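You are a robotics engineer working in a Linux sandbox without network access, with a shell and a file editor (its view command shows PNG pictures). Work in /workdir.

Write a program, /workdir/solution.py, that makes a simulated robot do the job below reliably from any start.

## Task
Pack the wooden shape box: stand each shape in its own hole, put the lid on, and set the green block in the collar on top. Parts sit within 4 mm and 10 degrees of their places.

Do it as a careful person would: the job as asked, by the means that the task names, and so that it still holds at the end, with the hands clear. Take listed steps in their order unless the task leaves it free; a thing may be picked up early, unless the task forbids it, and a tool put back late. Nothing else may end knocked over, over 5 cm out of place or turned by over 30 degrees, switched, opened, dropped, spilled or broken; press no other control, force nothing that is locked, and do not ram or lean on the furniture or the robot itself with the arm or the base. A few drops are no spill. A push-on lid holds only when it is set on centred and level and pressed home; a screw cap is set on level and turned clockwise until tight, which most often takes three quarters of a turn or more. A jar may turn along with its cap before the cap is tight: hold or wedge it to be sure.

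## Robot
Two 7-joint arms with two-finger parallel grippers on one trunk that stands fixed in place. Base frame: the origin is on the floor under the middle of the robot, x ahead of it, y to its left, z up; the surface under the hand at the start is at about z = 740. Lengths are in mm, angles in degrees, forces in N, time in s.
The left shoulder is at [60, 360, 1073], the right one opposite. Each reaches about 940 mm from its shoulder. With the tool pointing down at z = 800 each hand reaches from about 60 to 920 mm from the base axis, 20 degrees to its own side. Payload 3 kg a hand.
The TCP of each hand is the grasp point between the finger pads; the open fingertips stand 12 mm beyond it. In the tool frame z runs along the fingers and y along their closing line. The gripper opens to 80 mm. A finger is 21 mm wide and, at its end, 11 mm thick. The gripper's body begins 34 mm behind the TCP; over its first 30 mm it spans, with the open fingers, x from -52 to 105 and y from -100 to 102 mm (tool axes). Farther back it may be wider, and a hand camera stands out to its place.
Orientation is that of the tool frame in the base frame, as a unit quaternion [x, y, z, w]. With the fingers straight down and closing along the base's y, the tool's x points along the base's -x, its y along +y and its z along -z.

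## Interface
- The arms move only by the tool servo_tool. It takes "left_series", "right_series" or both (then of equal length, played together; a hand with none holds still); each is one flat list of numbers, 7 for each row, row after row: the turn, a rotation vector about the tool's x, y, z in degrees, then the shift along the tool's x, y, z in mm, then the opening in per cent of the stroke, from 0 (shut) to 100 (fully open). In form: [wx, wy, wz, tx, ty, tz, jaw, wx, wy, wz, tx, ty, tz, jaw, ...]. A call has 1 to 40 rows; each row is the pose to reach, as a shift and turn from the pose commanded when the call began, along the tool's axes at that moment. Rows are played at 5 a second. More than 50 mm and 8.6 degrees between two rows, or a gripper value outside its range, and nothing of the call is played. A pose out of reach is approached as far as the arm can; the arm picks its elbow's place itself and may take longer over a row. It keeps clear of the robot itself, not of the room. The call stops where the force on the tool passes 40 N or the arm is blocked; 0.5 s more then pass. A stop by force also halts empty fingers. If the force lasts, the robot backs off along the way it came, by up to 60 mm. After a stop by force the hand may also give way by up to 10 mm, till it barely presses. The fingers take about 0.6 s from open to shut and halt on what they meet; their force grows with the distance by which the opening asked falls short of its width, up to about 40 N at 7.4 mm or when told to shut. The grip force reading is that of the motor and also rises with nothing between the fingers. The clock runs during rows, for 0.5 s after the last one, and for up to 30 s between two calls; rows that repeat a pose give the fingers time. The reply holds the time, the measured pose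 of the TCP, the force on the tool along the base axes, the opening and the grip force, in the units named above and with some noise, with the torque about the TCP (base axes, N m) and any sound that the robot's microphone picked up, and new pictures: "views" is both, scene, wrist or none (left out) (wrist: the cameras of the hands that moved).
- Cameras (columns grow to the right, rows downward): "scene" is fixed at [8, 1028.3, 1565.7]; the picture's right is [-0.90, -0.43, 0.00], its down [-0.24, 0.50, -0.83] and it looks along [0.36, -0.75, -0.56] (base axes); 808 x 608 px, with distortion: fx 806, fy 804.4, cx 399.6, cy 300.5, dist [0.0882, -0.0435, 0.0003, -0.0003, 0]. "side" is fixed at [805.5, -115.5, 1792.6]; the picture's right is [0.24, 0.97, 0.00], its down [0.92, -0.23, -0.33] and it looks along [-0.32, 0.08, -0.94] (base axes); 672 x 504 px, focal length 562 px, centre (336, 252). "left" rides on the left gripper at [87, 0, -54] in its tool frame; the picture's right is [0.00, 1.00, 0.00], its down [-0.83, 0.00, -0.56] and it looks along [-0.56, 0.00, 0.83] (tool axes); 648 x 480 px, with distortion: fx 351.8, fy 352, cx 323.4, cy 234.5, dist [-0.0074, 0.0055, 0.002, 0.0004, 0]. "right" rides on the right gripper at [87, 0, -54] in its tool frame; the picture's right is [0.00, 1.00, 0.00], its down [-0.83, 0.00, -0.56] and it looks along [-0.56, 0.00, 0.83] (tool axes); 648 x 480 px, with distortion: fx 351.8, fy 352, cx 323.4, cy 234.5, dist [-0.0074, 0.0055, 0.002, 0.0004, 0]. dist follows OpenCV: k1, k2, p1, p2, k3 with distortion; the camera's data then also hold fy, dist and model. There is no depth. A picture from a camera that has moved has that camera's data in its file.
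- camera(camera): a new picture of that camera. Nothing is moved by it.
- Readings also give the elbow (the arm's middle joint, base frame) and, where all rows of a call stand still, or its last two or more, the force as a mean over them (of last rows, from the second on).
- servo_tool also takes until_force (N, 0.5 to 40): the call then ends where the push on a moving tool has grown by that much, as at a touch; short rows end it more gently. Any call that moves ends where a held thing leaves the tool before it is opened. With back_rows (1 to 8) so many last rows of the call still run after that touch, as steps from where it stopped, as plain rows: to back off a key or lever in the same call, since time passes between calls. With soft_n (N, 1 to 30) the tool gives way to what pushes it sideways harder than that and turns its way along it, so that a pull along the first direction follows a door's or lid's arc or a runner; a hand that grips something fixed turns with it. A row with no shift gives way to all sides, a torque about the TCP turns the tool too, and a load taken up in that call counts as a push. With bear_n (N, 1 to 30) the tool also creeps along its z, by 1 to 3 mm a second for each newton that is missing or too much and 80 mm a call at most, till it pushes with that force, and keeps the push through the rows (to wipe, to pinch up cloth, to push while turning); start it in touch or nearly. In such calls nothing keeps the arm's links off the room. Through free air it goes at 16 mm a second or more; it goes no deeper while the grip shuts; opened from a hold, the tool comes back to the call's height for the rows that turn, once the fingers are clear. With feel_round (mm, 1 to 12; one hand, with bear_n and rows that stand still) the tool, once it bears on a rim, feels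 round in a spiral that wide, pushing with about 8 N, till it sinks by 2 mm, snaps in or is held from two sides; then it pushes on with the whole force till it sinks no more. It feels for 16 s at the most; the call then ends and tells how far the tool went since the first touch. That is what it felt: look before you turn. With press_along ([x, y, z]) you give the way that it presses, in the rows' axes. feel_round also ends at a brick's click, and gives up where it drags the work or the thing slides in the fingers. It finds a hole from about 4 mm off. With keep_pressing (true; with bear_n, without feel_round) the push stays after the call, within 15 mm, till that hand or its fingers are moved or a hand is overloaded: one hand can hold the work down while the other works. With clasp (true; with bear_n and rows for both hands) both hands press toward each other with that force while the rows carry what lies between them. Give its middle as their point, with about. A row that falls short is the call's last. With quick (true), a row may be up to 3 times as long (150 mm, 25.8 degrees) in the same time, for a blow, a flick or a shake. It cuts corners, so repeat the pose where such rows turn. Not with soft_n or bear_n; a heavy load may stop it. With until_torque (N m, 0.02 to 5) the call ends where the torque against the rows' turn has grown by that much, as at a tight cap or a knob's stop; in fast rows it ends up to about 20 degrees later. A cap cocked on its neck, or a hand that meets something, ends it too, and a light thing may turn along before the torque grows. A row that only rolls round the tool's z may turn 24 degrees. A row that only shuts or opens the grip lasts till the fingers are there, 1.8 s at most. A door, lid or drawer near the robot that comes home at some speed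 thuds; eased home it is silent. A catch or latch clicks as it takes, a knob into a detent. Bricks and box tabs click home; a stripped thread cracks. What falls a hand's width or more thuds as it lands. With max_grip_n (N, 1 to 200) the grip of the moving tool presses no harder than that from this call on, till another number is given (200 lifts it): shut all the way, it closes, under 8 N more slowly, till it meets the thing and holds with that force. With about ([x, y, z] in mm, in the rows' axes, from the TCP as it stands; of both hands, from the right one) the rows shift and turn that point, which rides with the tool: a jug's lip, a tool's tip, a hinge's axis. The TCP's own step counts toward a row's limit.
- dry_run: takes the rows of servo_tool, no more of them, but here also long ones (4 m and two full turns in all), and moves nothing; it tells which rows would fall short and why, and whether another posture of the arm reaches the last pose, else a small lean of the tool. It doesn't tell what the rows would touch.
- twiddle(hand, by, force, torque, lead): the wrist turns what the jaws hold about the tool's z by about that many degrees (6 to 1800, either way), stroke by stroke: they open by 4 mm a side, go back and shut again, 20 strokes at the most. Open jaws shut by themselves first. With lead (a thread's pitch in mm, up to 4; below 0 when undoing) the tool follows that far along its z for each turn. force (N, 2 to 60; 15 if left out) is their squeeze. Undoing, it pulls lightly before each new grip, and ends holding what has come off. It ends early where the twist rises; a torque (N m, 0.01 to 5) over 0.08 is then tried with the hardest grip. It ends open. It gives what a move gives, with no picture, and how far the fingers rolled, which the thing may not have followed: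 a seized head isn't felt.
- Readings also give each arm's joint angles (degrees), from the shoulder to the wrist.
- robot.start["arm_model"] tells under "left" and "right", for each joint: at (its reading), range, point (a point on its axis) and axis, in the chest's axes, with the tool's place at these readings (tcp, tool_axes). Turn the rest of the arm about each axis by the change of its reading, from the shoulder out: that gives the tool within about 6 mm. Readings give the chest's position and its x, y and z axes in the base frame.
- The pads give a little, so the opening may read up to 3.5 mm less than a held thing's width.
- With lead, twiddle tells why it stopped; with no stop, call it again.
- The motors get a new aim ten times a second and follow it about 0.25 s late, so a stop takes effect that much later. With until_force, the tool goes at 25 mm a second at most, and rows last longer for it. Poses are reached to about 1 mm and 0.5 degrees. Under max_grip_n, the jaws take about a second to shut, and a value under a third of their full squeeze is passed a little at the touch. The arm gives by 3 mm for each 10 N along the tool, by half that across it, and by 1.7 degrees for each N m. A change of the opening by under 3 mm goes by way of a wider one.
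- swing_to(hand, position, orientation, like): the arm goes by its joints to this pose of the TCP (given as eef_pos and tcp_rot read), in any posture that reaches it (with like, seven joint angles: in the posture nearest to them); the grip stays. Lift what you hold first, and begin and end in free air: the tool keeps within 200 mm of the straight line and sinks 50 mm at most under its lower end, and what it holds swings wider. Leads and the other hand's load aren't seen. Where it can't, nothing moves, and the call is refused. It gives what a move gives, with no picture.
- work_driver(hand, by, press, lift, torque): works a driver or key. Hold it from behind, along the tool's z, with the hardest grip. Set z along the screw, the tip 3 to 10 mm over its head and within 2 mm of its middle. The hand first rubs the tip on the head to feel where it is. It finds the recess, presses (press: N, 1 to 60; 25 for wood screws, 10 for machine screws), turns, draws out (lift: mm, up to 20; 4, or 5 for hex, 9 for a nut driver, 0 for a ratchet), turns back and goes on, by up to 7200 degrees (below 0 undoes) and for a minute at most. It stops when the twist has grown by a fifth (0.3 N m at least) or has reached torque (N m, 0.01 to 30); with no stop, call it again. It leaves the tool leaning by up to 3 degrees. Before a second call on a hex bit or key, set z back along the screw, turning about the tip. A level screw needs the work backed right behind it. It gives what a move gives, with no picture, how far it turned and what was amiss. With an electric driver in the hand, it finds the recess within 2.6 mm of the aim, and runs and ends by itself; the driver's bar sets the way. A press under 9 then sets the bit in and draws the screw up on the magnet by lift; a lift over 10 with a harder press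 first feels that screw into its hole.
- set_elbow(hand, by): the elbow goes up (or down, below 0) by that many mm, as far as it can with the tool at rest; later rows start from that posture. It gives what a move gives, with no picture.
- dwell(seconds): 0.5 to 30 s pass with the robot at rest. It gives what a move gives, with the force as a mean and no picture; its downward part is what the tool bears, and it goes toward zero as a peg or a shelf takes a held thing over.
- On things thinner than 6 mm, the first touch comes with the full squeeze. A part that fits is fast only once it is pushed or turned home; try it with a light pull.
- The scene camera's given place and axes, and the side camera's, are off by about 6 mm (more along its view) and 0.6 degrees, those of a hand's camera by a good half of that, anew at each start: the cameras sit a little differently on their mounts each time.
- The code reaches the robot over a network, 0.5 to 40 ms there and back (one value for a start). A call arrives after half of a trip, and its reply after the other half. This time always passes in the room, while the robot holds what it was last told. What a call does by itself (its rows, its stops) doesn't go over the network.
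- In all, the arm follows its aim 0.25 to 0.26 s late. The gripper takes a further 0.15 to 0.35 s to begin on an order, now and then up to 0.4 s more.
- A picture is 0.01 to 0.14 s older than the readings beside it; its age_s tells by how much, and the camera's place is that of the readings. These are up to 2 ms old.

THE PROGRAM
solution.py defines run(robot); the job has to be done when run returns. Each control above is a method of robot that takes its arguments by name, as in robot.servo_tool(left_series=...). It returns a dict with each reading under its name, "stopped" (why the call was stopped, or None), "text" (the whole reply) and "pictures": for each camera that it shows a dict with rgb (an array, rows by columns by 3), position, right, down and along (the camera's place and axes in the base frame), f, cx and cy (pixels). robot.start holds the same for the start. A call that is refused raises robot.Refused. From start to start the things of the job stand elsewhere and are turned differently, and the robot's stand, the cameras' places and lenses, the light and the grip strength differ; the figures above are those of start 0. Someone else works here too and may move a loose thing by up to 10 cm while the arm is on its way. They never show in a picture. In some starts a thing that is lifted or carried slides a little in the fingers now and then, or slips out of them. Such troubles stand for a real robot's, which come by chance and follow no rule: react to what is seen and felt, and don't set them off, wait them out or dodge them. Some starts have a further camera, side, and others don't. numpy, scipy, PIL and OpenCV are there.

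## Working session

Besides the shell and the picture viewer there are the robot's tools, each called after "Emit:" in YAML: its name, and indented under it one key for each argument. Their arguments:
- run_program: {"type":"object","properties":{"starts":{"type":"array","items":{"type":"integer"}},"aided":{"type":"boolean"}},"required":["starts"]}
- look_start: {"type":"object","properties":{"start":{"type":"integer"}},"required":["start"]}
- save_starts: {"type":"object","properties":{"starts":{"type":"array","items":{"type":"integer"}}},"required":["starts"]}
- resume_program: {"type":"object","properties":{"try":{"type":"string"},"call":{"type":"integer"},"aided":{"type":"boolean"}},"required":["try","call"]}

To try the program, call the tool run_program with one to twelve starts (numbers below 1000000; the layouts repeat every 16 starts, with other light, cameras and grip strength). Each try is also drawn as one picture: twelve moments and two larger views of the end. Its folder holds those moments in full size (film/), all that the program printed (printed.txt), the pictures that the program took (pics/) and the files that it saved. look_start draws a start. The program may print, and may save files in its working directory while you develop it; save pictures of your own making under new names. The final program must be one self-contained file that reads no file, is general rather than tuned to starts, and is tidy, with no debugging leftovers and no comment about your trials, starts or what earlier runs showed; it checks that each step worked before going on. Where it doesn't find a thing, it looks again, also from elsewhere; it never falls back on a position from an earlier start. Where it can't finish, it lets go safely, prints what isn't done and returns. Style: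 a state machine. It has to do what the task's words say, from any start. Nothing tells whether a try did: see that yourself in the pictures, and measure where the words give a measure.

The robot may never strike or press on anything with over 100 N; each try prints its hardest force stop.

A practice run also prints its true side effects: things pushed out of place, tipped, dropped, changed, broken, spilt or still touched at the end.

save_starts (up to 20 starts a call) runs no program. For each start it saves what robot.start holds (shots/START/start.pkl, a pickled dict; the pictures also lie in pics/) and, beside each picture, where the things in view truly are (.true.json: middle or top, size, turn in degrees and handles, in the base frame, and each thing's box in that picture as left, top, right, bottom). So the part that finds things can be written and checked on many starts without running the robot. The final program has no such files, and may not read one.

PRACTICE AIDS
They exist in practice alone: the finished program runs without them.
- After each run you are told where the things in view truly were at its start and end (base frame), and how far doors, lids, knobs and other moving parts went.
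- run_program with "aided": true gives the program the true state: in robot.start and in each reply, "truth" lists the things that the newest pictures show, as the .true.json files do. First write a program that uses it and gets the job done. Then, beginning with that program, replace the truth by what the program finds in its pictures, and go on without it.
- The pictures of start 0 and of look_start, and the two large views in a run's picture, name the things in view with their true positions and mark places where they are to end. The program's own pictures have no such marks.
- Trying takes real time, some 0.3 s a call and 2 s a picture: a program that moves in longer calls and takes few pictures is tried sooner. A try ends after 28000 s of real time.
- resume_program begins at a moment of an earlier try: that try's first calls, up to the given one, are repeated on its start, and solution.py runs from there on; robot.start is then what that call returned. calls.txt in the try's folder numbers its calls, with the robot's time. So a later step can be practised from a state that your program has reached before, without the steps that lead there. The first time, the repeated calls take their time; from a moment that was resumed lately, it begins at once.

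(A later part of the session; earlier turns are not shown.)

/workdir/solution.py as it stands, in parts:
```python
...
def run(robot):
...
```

```bash
cd /workdir; ls; ls runs; cat glib.py; cat ex_common.py
```

```text
calL.npy
calR.npy
ex_common.py
glib.py
mont.py
pics
runs
shots
showlog.py
solution.py
start0
t1.py
t2.py
t3.py
t4.py
t5.py
t6.py
v
002_start0
003_start0
004_start0
005_start17
005_start18
005_start19
005_start20
005_start21
005_start22
005_start23
005_start24
import pickle,numpy as np,cv2
from scipy.spatial.transform import Rotation as Rot
from scipy.optimize import least_squares
from scipy.ndimage import map_coordinates, gaussian_filter1d
np.set_printoptions(precision=3,suppress=True,linewidth=200)
def campose(P,cal):
    C=np.stack([P['right'],P['down'],P['along']],1)
    u,_,vt=np.linalg.svd(C);C=u@vt
    return P['position']+C@cal[:3], C@Rot.from_rotvec(np.radians(cal[3:6])).as_matrix()
def proj(P,X,cal=np.zeros(6)):
    o,C=campose(P,cal)
    c=(X-o)@C; x=c[...,0]/c[...,2];y=c[...,1]/c[...,2]
    k1,k2,p1,p2,k3=P['dist'];
    s=1;dx=dy=0
    if len(cal)>6: s=1+cal[6]/100;dx,dy=cal[7:9];k1=k1+cal[9]/100
    r2=x*x+y*y;g=1+k1*r2+k2*r2*r2
    return np.stack([P['cx']+dx+s*P['f']*(x*g+2*p1*x*y+p2*(r2+2*x*x)),P['cy']+dy+s*P['fy']*(y*g+p1*(r2+2*y*y)+2*p2*x*y)],-1)
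def rot2(a):
    a=np.radians(a);return np.array([[np.cos(a),-np.sin(a)],[np.sin(a),np.cos(a)]])
def samp(poly,n,m=0.15):
    poly=np.array(poly,float);q=np.roll(poly,-1,0);t=np.linspace(m,1-m,n) if n>1 else np.array([.5])
    P=(poly[:,None]+(q-poly)[:,None]*t[None,:,None]).reshape(-1,2)
    T=np.repeat((q-poly)/np.linalg.norm(q-poly,axis=1)[:,None],n,0)
    return P,T
def ngon(n,R,a0=0): a=np.radians(a0+360*np.arange(n)/n);return np.c_[R*np.cos(a),R*np.sin(a)]
def rect(a,b): return np.array([[a,-b],[a,b],[-a,b],[-a,-b]])/2
def star(R,r):
    o=np.empty((10,2));o[::2]=ngon(5,R,90);o[1::2]=ngon(5,r,126);return o
def clov(d,r,span=80,n=9):
    P=[];T=[]
    for k in range(4):
        a=np.radians(90*k+np.linspace(-span,span,n));c=ngon(4,d)[k]
        P.append(c+r*np.c_[np.cos(a),np.sin(a)]);T.append(np.c_[-np.sin(a),np.cos(a)])
    return np.vstack(P),np.vstack(T)
def oval(a,b,n=40):
    t=np.arange(n)*2*np.pi/n;T=np.c_[-a*np.sin(t),b*np.cos(t)]
    return np.c_[a*np.cos(t),b*np.sin(t)],T/np.linalg.norm(T,axis=1)[:,None]
def edges(img,uv,n,rng,sign=0):
    s=np.arange(-rng-2,rng+2.01,.25)
    q=uv[:,None]+n[:,None]*s[None,:,None]
    pr=cv2.remap(img.astype(np.float32),q[...,0].astype(np.float32),q[...,1].astype(np.float32),cv2.INTER_CUBIC)
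    g=gaussian_filter1d(pr,3,axis=1,order=1)*4
    m=np.linalg.norm(g,axis=2) if not sign else sign*g.sum(2)
    m=m[:,7:-7];s=s[7:-7]
    k=m[:,1:-1].argmax(1)+1;i=np.arange(len(k))
    a,b,c=m[i,k-1],m[i,k],m[i,k+1]
    ok=(b>a)&(b>c)&(b>3)&(uv[:,0]>5)&(uv[:,0]<642)&(uv[:,1]>5)&(uv[:,1]<474)
    return s[k]+.25*.5*(a-c)/np.where(ok,a-2*b+c,1),ok
def fit(views,model,x0,sig,ranges=(12,6,3,2,2),sign=0,verbose=True):
    "model(x,i)->pts3,tan3,cal,mask"
    x=np.array(x0,float);x0=x.copy()
    for rng in ranges:
        obs=[]
        for i,P in enumerate(views):
            X,T,cal,mask=model(x,i);uv=proj(P,X,cal);t=proj(P,X+T*.1,cal)-uv;t/=np.linalg.norm(t,axis=1)[:,None]
            n=np.c_[t[:,1],-t[:,0]];d,ok=edges(P['rgb'],uv,n,rng,sign)
            obs.append((uv+n*d[:,None],n,ok&mask))
        def res(x):
            r=[]
            for i,(P,(q,n,ok)) in enumerate(zip(views,obs)):
                X,T,cal,_=model(x,i);r.append(((proj(P,X,cal)-q)*n).sum(1)[ok])
            return np.hstack(r+[(x-x0)/sig*.2])
        s=least_squares(res,x,loss='cauchy',f_scale=max(.25,rng/8));x=s.x
    k=0
    if verbose:
        for q,n,ok in obs:
            r=s.fun[k:k+ok.sum()];k+=ok.sum();print('%d:%.2f'%(ok.sum(),1.48*np.median(abs(r))),end=' ')
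        print()
    return x,obs
import numpy as np, pickle, time, os
from scipy.spatial.transform import Rotation as Rot
np.set_printoptions(precision=2,suppress=True,linewidth=200)
DOWN=np.diag([-1.,1,-1])
def ori(yaw,pitch=0,roll=0):
    return Rot.from_euler('z',yaw,degrees=True).as_matrix()@DOWN@Rot.from_euler('yx',[pitch,roll],degrees=True).as_matrix()
class X:
    def __init__(s,robot):
        s.robot=robot;s.r=robot.start;s.log=[];s.cmd={h:s.pose(h) for h in('left','right')};s.jaw={'left':100,'right':100}
    def pose(s,h): return np.array(s.r[h+'_eef_pos']),Rot.from_quat(s.r[h+'_tcp_rot']).as_matrix()
    def rows(s,h,p,R,jaw=100,hold=2,step=40):
        p0,R0=s.cmd[h]; d=R0.T@(np.array(p)-p0); w=np.degrees(Rot.from_matrix(R0.T@R).as_rotvec())
        n=int(max(1,np.ceil(np.linalg.norm(d)/step),np.ceil(np.linalg.norm(w)/8)))
        o=[]
        for i in list(range(1,n+1))+[n]*hold: o+=list(w*i/n)+list(d*i/n)+[jaw]
        return [float(v) for v in o]
    def go(s,h,p,R=None,jaw=None,views='none',tag='',hold=2,step=40,**kw):
        if R is None: R=s.cmd[h][1]
        if p is None: p=s.cmd[h][0]
        if jaw is not None: s.jaw[h]=jaw
        p=np.array(p,float)
        r=s.robot.servo_tool(**{h+'_series':s.rows(h,p,R,s.jaw[h],hold,step)},views=views,**kw); s.r=r; s.log.append((h,r,tag))
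        p1,R1=s.pose(h)
        print(len(s.log)-1,tag,h,p1,'err',p1-p,np.degrees(Rot.from_matrix(R1@R.T).as_rotvec()),r['stopped'],'F',r[h+'_contact_force'],r.get(h+'_mean force'),'w',r[h+'_grip_width'],r[h+'_grip_force'],r['clock'])
        s.cmd[h]=(p,R)
        if r['stopped']: s.cmd[h]=(p1,R); print(r['text'])
        return r
    def look(s,h,at,dist,yaw,pitch,jaw=100,tag=''):
        R=ori(yaw,pitch)
        cam=np.array(at)-dist*(R@np.array([-.563,0,.826]))
        s.go(h,cam-R@np.array([87,0,-54.]),R,jaw,views='wrist',tag=tag)
    def truth(s,n):
        return [t for t in s.r['truth'] if t['name']==n][0]
    def save(s): pickle.dump(s.log,open('log.pkl','wb'))
```

```bash
cd /workdir; cat solution.py; cat showlog.py; cat mont.py
```

```text
import numpy as np, pickle, time, os
from scipy.spatial.transform import Rotation as Rot
np.set_printoptions(precision=2,suppress=True,linewidth=200)
DOWN=np.diag([-1.,1,-1])
def ori(yaw,pitch=0,roll=0):
    return Rot.from_euler('z',yaw,degrees=True).as_matrix()@DOWN@Rot.from_euler('yx',[pitch,roll],degrees=True).as_matrix()
class X:
    def __init__(s,robot):
        s.robot=robot;s.r=robot.start;s.log=[];s.cmd={h:s.pose(h) for h in('left','right')};s.jaw={'left':100,'right':100}
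    def pose(s,h): return np.array(s.r[h+'_eef_pos']),Rot.from_quat(s.r[h+'_tcp_rot']).as_matrix()
    def rows(s,h,p,R,jaw=100,hold=2,step=40):
        p0,R0=s.cmd[h]; d=R0.T@(np.array(p)-p0); w=np.degrees(Rot.from_matrix(R0.T@R).as_rotvec())
        n=int(max(1,np.ceil(np.linalg.norm(d)/step),np.ceil(np.linalg.norm(w)/8)))
        o=[]
        for i in list(range(1,n+1))+[n]*hold: o+=list(w*i/n)+list(d*i/n)+[jaw]
        return [float(v) for v in o]
    def go(s,h,p,R=None,jaw=None,views='none',tag='',hold=2,step=40,**kw):
        if R is None: R=s.cmd[h][1]
        if p is None: p=s.cmd[h][0]
        if jaw is not None: s.jaw[h]=jaw
        p=np.array(p,float)
        r=s.robot.servo_tool(**{h+'_series':s.rows(h,p,R,s.jaw[h],hold,step)},views=views,**kw); s.r=r; s.log.append((h,r,tag))
        p1,R1=s.pose(h)
        print(len(s.log)-1,tag,h,p1,'err',p1-p,np.degrees(Rot.from_matrix(R1@R.T).as_rotvec()),r['stopped'],'F',r[h+'_contact_force'],r.get(h+'_mean force'),'w',r[h+'_grip_width'],r[h+'_grip_force'],r['clock'])
        s.cmd[h]=(p,R)
        if r['stopped']: s.cmd[h]=(p1,R); print(r['text'])
        return r
    def look(s,h,at,dist,yaw,pitch,jaw=100,tag=''):
        R=ori(yaw,pitch)
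        cam=np.array(at)-dist*(R@np.array([-.563,0,.826]))
        s.go(h,cam-R@np.array([87,0,-54.]),R,jaw,views='wrist',tag=tag)
    def truth(s,n):
        return [t for t in s.r['truth'] if t['name']==n][0]
    def save(s): pickle.dump(s.log,open('log.pkl','wb'))
def run(robot):
    x=X(robot);T={t['name']:t for t in robot.start['truth']}
    SH={'left':np.array([60,360.]),'right':np.array([60,-360.])}
    def cam(h,c,pitch,tag):
        R=ori(0,pitch);x.go(h,np.array(c)-R@np.array([87,0,-54.]),R,100,views='wrist',tag=tag,hold=1)
        for t in x.r['truth']: T[t['name']]=t
    def pull(h,p,m):
        d=p[:2]-SH[h];n=np.linalg.norm(d);p=p.copy()
        if n>m: p[:2]=SH[h]+d*m/n
        return p
    try:
        x.go('right',[380,-480,1030],ori(0))
        for c,p in[((430,440,1130),18),((580,230,1110),12),((400,150,1110),24)]: cam('left',c,p,'survey')
        B=np.array(T['shape box']['centre'])+[0,0,24]
        for h in('left','right'):
            if h=='right':
                for c,p in[((400,-220,1110),24),((580,-200,1110),12)]: cam('right',c,p,'survey')
            d=B[:2]-SH[h];az=np.degrees(np.arctan2(d[1],d[0]))
            for dy,pitch,dist in[(-65,8,230),(0,24,230),(0,-8,260),(65,8,230)]:
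                R=ori(az+dy,pitch);p=B-dist*(R@np.array([-.563,0,.826]))-R@np.array([87,0,-54.])
                x.go(h,pull(h,p,775-4.2*pitch*np.cos(np.radians(dy))),R,views='wrist',tag='cal',hold=1)
            if h=='left':
                L=np.array(T['shape box lid']['centre']);L[2]=900
                x.go(h,L,ori(0),views='wrist',tag='look shape box lid',hold=1)
                x.go('left',[380,480,1030],ori(0))
        for n,t in T.items():
            if n.endswith(' shape') or n=='top block':
                p=np.array(t['centre']);p[2]=865
                x.go('right',pull('right',p,780),ori(np.random.uniform(-20,20) if p[0]>690 else np.random.uniform(-50,70)),jaw=60,views='wrist',tag='look '+n,hold=1)
    finally:
        x.log.insert(0,(None,robot.start,'start'));x.save()
import sys,pickle,re,cv2
from mont import mont
log=pickle.load(open(sys.argv[1]+'/log.pkl','rb'))
ims=[]
for i,(h,r,tag) in enumerate(log):
    if re.search(sys.argv[2],tag) and h in r['pictures']:
        im=r['pictures'][h]['rgb'].copy();cv2.putText(im,f'{i} {tag}',(30,20),0,.7,(255,255,0),2);ims.append(im)
mont(ims,'v/a.png',int(sys.argv[3]),float(sys.argv[4]))
import sys,glob
from PIL import Image, ImageDraw
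def mont(files,out,cols=3,scale=1.0):
    ims=[Image.open(f).convert('RGB') if isinstance(f,str) else Image.fromarray(f) for f in files]
    w=int(max(i.width for i in ims)*scale);h=int(max(i.height for i in ims)*scale)
    rows=(len(ims)+cols-1)//cols
    W=Image.new('RGB',(cols*w,rows*h))
    for k,(i,f) in enumerate(zip(ims,files)):
        i=i.resize((int(i.width*scale),int(i.height*scale)),Image.LANCZOS)
        ImageDraw.Draw(i).text((3,3),f.split('/')[-1] if isinstance(f,str) else str(k),fill=(255,255,0))
        W.paste(i,((k%cols)*w,(k//cols)*h))
    W.save(out)
if __name__=='__main__':
    mont(sys.argv[4:],sys.argv[1],int(sys.argv[2]),float(sys.argv[3]))
```

```bash
cd /workdir; python3 showlog.py runs/005_start17 'survey|cal|look' 5 0.5; cat shots/0/pics/*left.true.json | head -c 2500; ls shots/0/pics
```

```text
{"time_s": 0.0, "things": [{"name": "square shape", "centre": [697.0, -255.0, 760.0], "size": [28.0, 28.0, 40.0], "yaw": -159.0, "tilt": 0, "foot_top_z": [740.0, 780.0], "box": [-7, 246, 14, 281]}, {"name": "oval shape", "centre": [557.0, -177.0, 760.0], "size": [31.0, 45.0, 40.0], "yaw": 165.0, "tilt": 0, "foot_top_z": [740.0, 780.0], "box": [-6, 131, 26, 176]}, {"name": "hexagon shape", "centre": [357.0, -227.0, 760.0], "size": [38.0, 33.0, 40.0], "yaw": -118.0, "tilt": 0, "foot_top_z": [740.0, 780.0]}, {"name": "rectangle shape", "centre": [619.0, -369.0, 760.0], "size": [24.0, 38.0, 40.0], "yaw": 118.0, "tilt": 0, "foot_top_z": [740.0, 780.0]}, {"name": "diamond shape", "centre": [452.0, -127.0, 760.0], "size": [49.0, 40.0, 40.0], "yaw": 143.0, "tilt": 0, "foot_top_z": [740.0, 780.0], "box": [-6, -6, 22, 49]}, {"name": "star shape", "centre": [720.0, -335.0, 760.0], "size": [41.0, 39.0, 40.0], "yaw": 172.0, "tilt": 0, "foot_top_z": [740.0, 780.0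]}, {"name": "parallelogram shape", "centre": [747.0, -131.0, 760.0], "size": [42.0, 23.0, 40.0], "yaw": -62.0, "tilt": 0, "foot_top_z": [740.0, 780.0], "box": [82, 276, 124, 322]}, {"name": "clover shape", "centre": [414.0, 21.0, 760.0], "size": [36.0, 36.0, 40.0], "yaw": -5.0, "tilt": 0, "foot_top_z": [740.0, 780.0], "box": [156, -10, 186, -7]}, {"name": "shape box lid", "centre": [552.0, 275.0, 772.0], "size": [206.0, 206.0, 65.0], "yaw": -106.0, "tilt": 0, "foot_top_z": [740.0, 805.0], "box": [328, -10, 654, 270]}, {"name": "top block", "centre": [497.0, -248.0, 760.0], "size": [33.0, 33.0, 40.0], "yaw": -58.0, "tilt": 0, "foot_top_z": [740.0, 780.0]}, {"name": "shape box", "centre": [595.0, 25.0, 764.0], "size": [206.0, 206.0, 48.0], "yaw": -90.0, "tilt": 0, "foot_top_z": [740.0, 788.0], "box": [55, 74, 311, 279]}, {"name": "face plate", "centre": [565.0, -565.0, 748.0], "size": [260.0, 160.0, 17.0], "yaw": -89.0, "tilt": 0, "foot_top_z": [740.0, 757.0]}, {"name": "battery pack", "centre": [710.0, -480.0, 749.0], "size": [50.0, 32.0, 19.0], "yaw": -84.0, "tilt": 0, "foot_top_z": [740.0, 759.0]}, {"name": "rumble motor", "centre": [695.0, -555.0, 751.0], "size": [20.0, 20.0, 22.0], "yaw": -90.0, "tilt": 0, "foot_top_z": [740.0, 761.0]}, {"name": "tennis ball", "centre": [798.0, -440.0, 777.0], "size": [66.0, 66.0, 66.0], "yaw": 78.0, "tilt": 0, "foot_top_z": [744.0, 810.0]}, {"name": "odds dish", "centre": [798.0, -440.0, 753.0], "size": [90.0, 88.0, 27.0], "yaw": 78.0, "tilt": 0, "foot_top_z": [740.0, 767.0000_left.json
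000_left.png
000_left.true.json
000_right.json
000_right.png
000_right.true.json
000_scene.json
000_scene.png
000_scene.true.json
000_side.json
000_side.png
000_side.true.json
```

View /workdir/v/a.png

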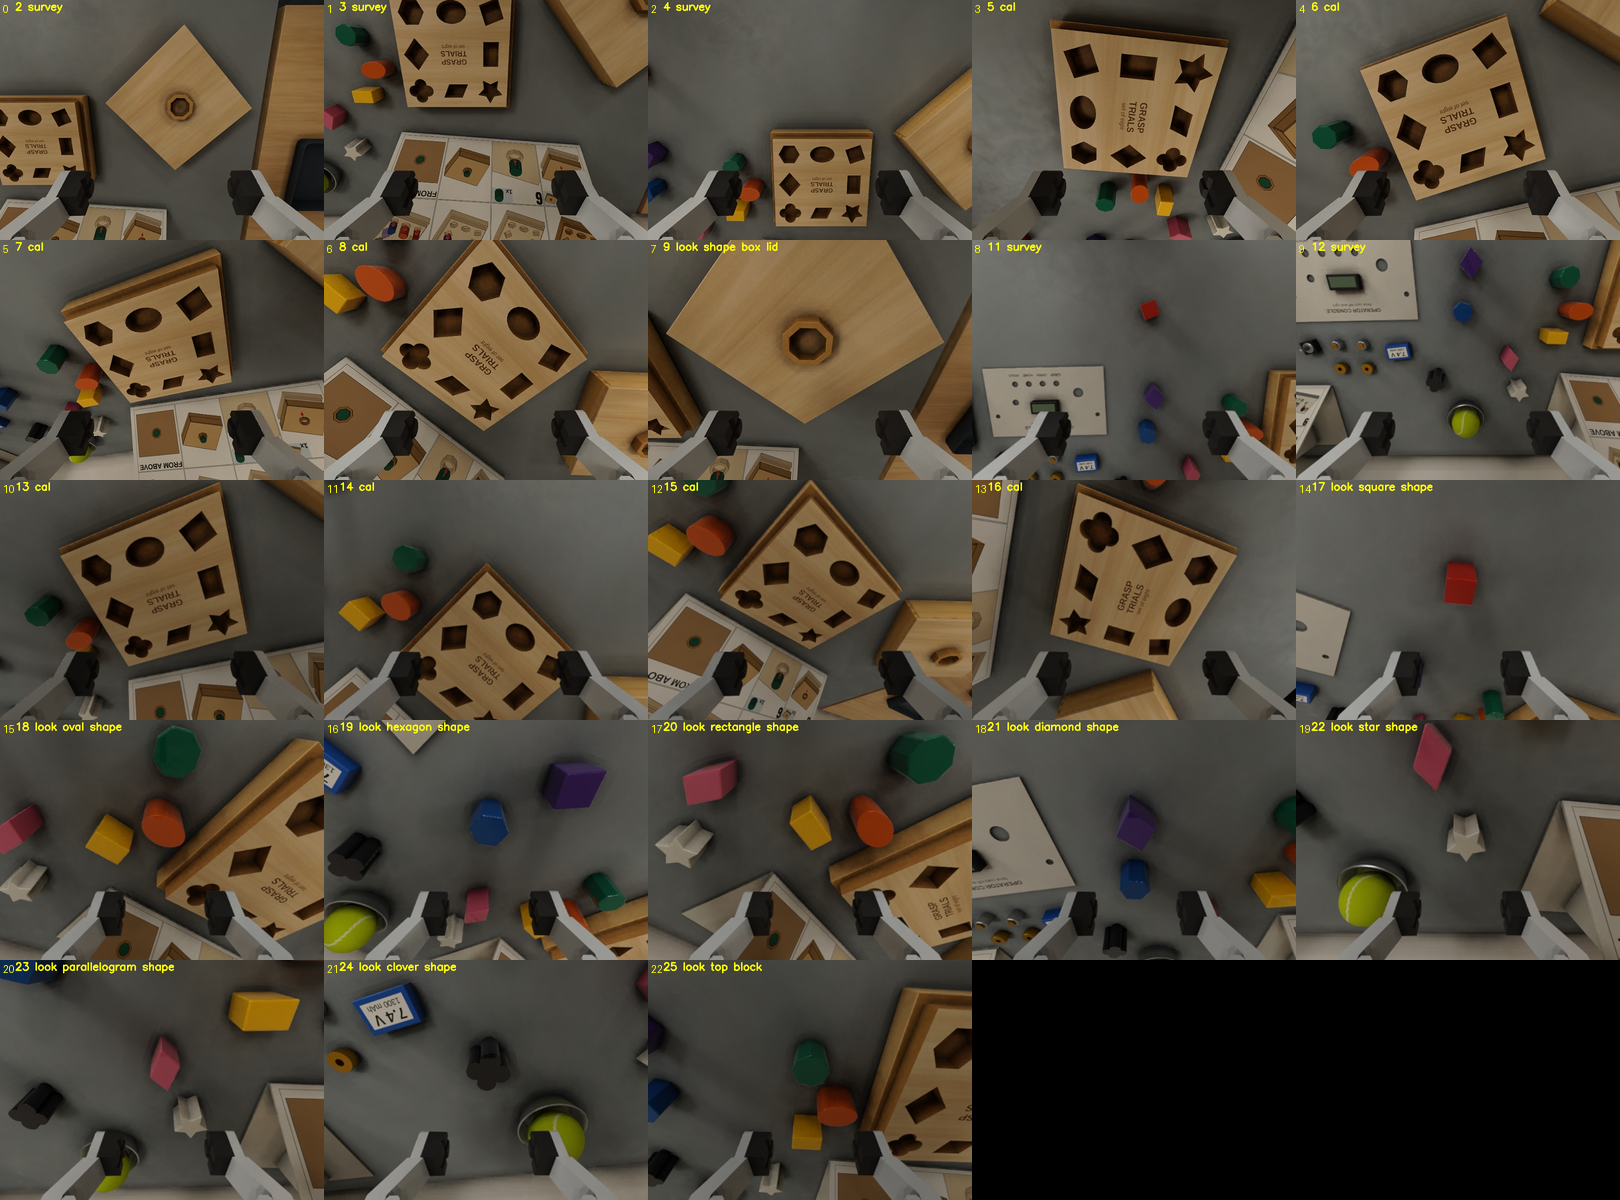

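```bash
cd /workdir; cut -c1-190 runs/003_start0/printed.txt | sed -n 5,32p; python3 showlog.py runs/003_start0 '(oval|star|clover|lid) (low|up|hover|done)' 4 0.6
```

```text
4 calR right [627.6  24.9 917. ] err [ 0.66 -0.1  -0.04] [-0.03  0.02 -0.11] None F [0.3, 0.0, 0.9] [-0.27, -0.43, 0.37] w 80.0 0.0 15.9
5 oval above right [ 557.3 -177.2  880.6] err [ 0.3 -0.2  0.6] [ 0.09  0.07 -0.21] None F [0.2, -0.9, -0.2] [-0.17, -0.17, 0.02] w 46.9 0.1 18.9
6 oval pre right [ 558.3 -175.7  810.9] err [1.3 1.3 0.9] [ 0.09  0.07 -0.21] None F [-0.3, 0.3, 0.6] [0.54, 0.04, -0.7] w 46.9 0.1 20.2
7 oval low right [ 557.4 -177.1  778.4] err [ 0.4 -0.1  1.4] [ 0.09  0.07 -0.21] None F [-0.1, 0.3, -0.2] [0.15, 0.22, -0.03] w 46.9 0.1 22.5
8 oval shut right [ 557.4 -177.2  778.4] err [ 0.4 -0.2  1.4] [0.02 0.16 0.3 ] None F [-0.1, 0.3, 0.7] [-0.07, 0.08, 0.04] w 29.8 19.1 24.6
9 oval up right [ 556.7 -173.8  860.3] err [-0.3  3.2  0.3] [0.02 0.16 0.3 ] None F [0.2, -0.2, -0.1] [-0.12, -0.05, 0.18] w 29.8 18.6 26.1
10 oval over right [529.5  23.2 856.6] err [-1.5 -1.8 -0.4] [ 0.24 -0.08 -0.16] None F [0.8, 0.5, -0.1] [0.08, 0.56, -0.15] w 29.8 19.2 28.3
11 oval hover right [528.2  22.8 830.8] err [-2.8 -2.2 -1.2] [ 0.24 -0.08 -0.16] None F [-0.9, 0.0, -0.4] [0.33, 0.26, -1.05] w 29.8 19.1 29.4
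12 corr right [531.4  25.3 832.1] err [-2.4 -1.9 -1.1] [ 0.24 -0.08 -0.16] None F [-0.1, -0.4, -0.5] [-0.12, -0.12, -0.21] w 29.8 18.6 30.5
13 corr right [532.3  24.5 832.6] err [-1.1 -2.4 -0.5] [ 0.24 -0.08 -0.16] None F [-0.1, 0.1, -0.9] [-0.14, 0.03, -0.1] w 29.8 19.2 31.7
14 oval in right [532.7  25.5 825.9] err [-0.7 -1.4 27.8] [ 0.24 -0.08 -0.16] stopped in row 4 (right hand): the force on the tool changed by as much as was asked; the commanded pose now lie
clock: 33.1
left_eef_pos: [400.4, 452.0, 999.1]
left_tcp_rot: [0.0, 1.0, 0.0, 0.0]
left_contact_force: [0.1, -0.3, -0.4]
left_torque: [0.0, -0.01, 0.02]
left_grip_width: 80.2
left_grip_force: 0.1
left_joint angles: [0.5, -30.4, -16.4, 159.0, -10.6, 50.9, -6.9]
left_elbow: [-32.8, 382.3, 1384.5]
right_eef_pos: [532.7, 25.5, 825.9]
right_tcp_rot: [-0.706, 0.708, 0.001, 0.002]
right_contact_force: [0.1, -1.2, -0.2]
right_torque: [0.01, -0.01, 0.0]
right_grip_width: 29.8
right_grip_force: 19.2
right_joint angles: [10.9, 35.4, 28.7, 112.9, -26.7, 38.1, -33.3]
right_elbow: [289.5, -275.6, 1289.7]
```

View /workdir/v/a.png

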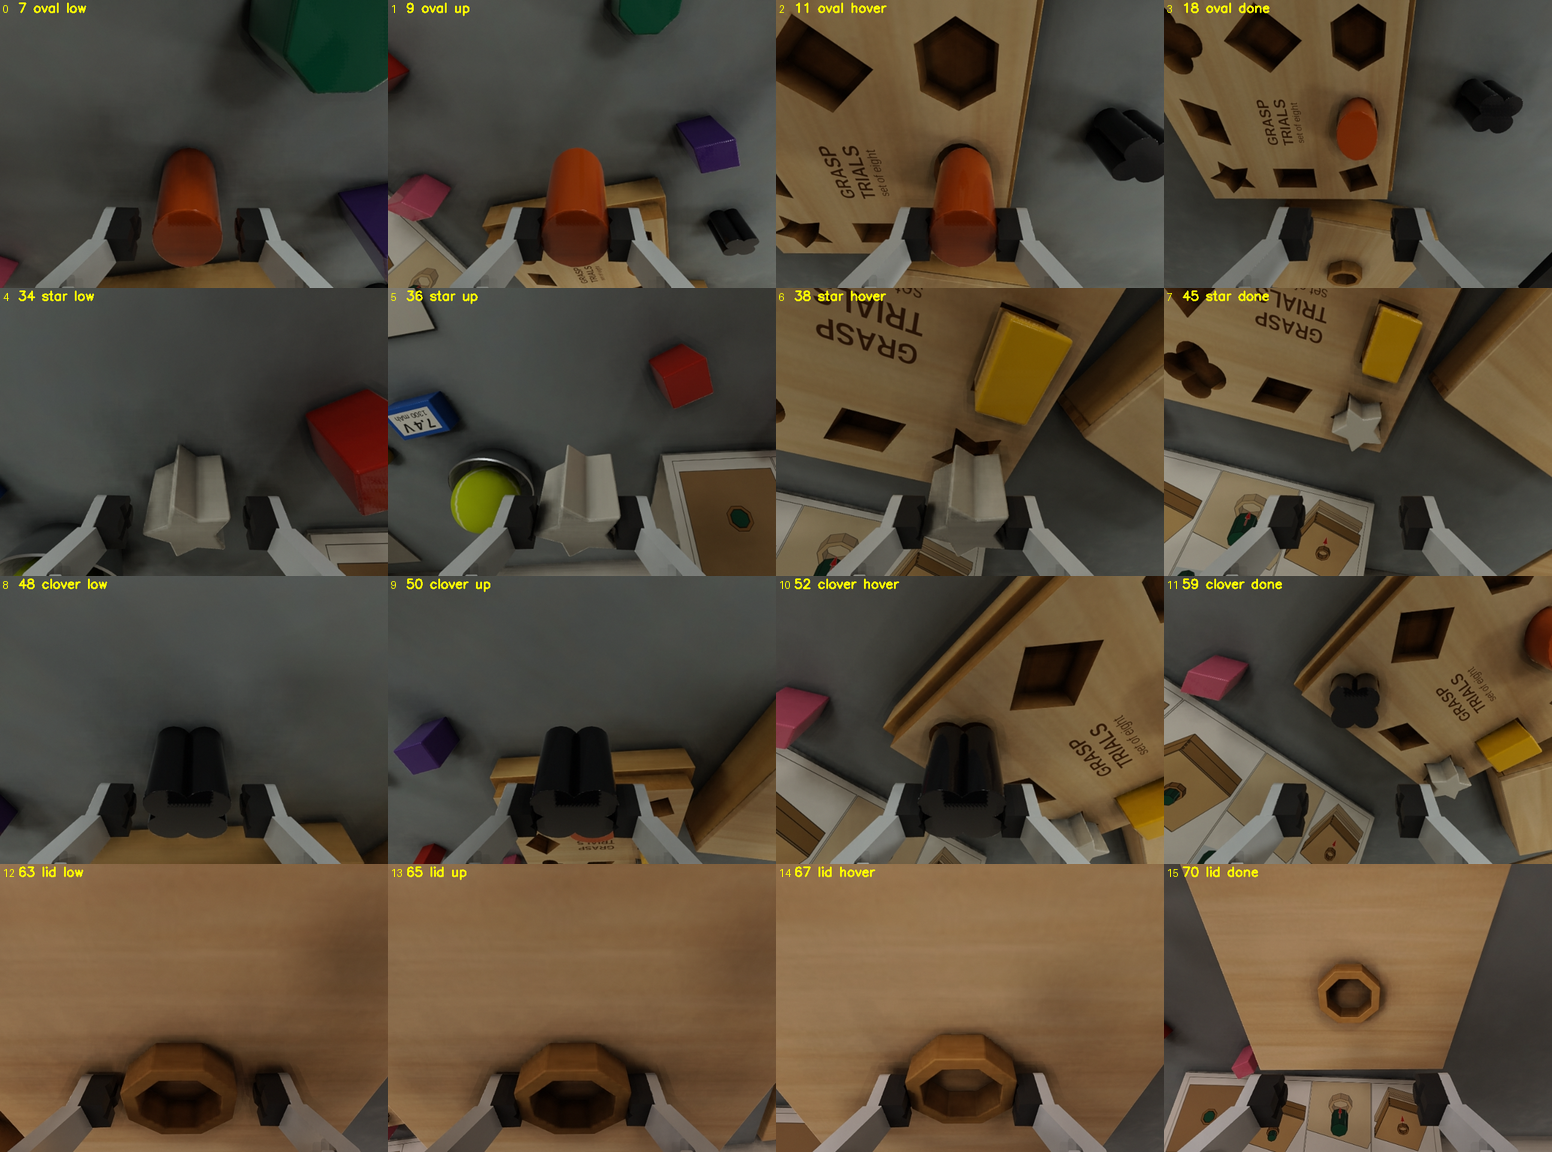

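```bash
cd /workdir; cp solution.py collect.py; python3 - <<'E'
s=open('solution.py').read()
s=s.replace("def run(robot):","def print(*a): pass\ndef run(robot):")
open('solution.py','w').write(s)
E
```

```text
(no output)
```

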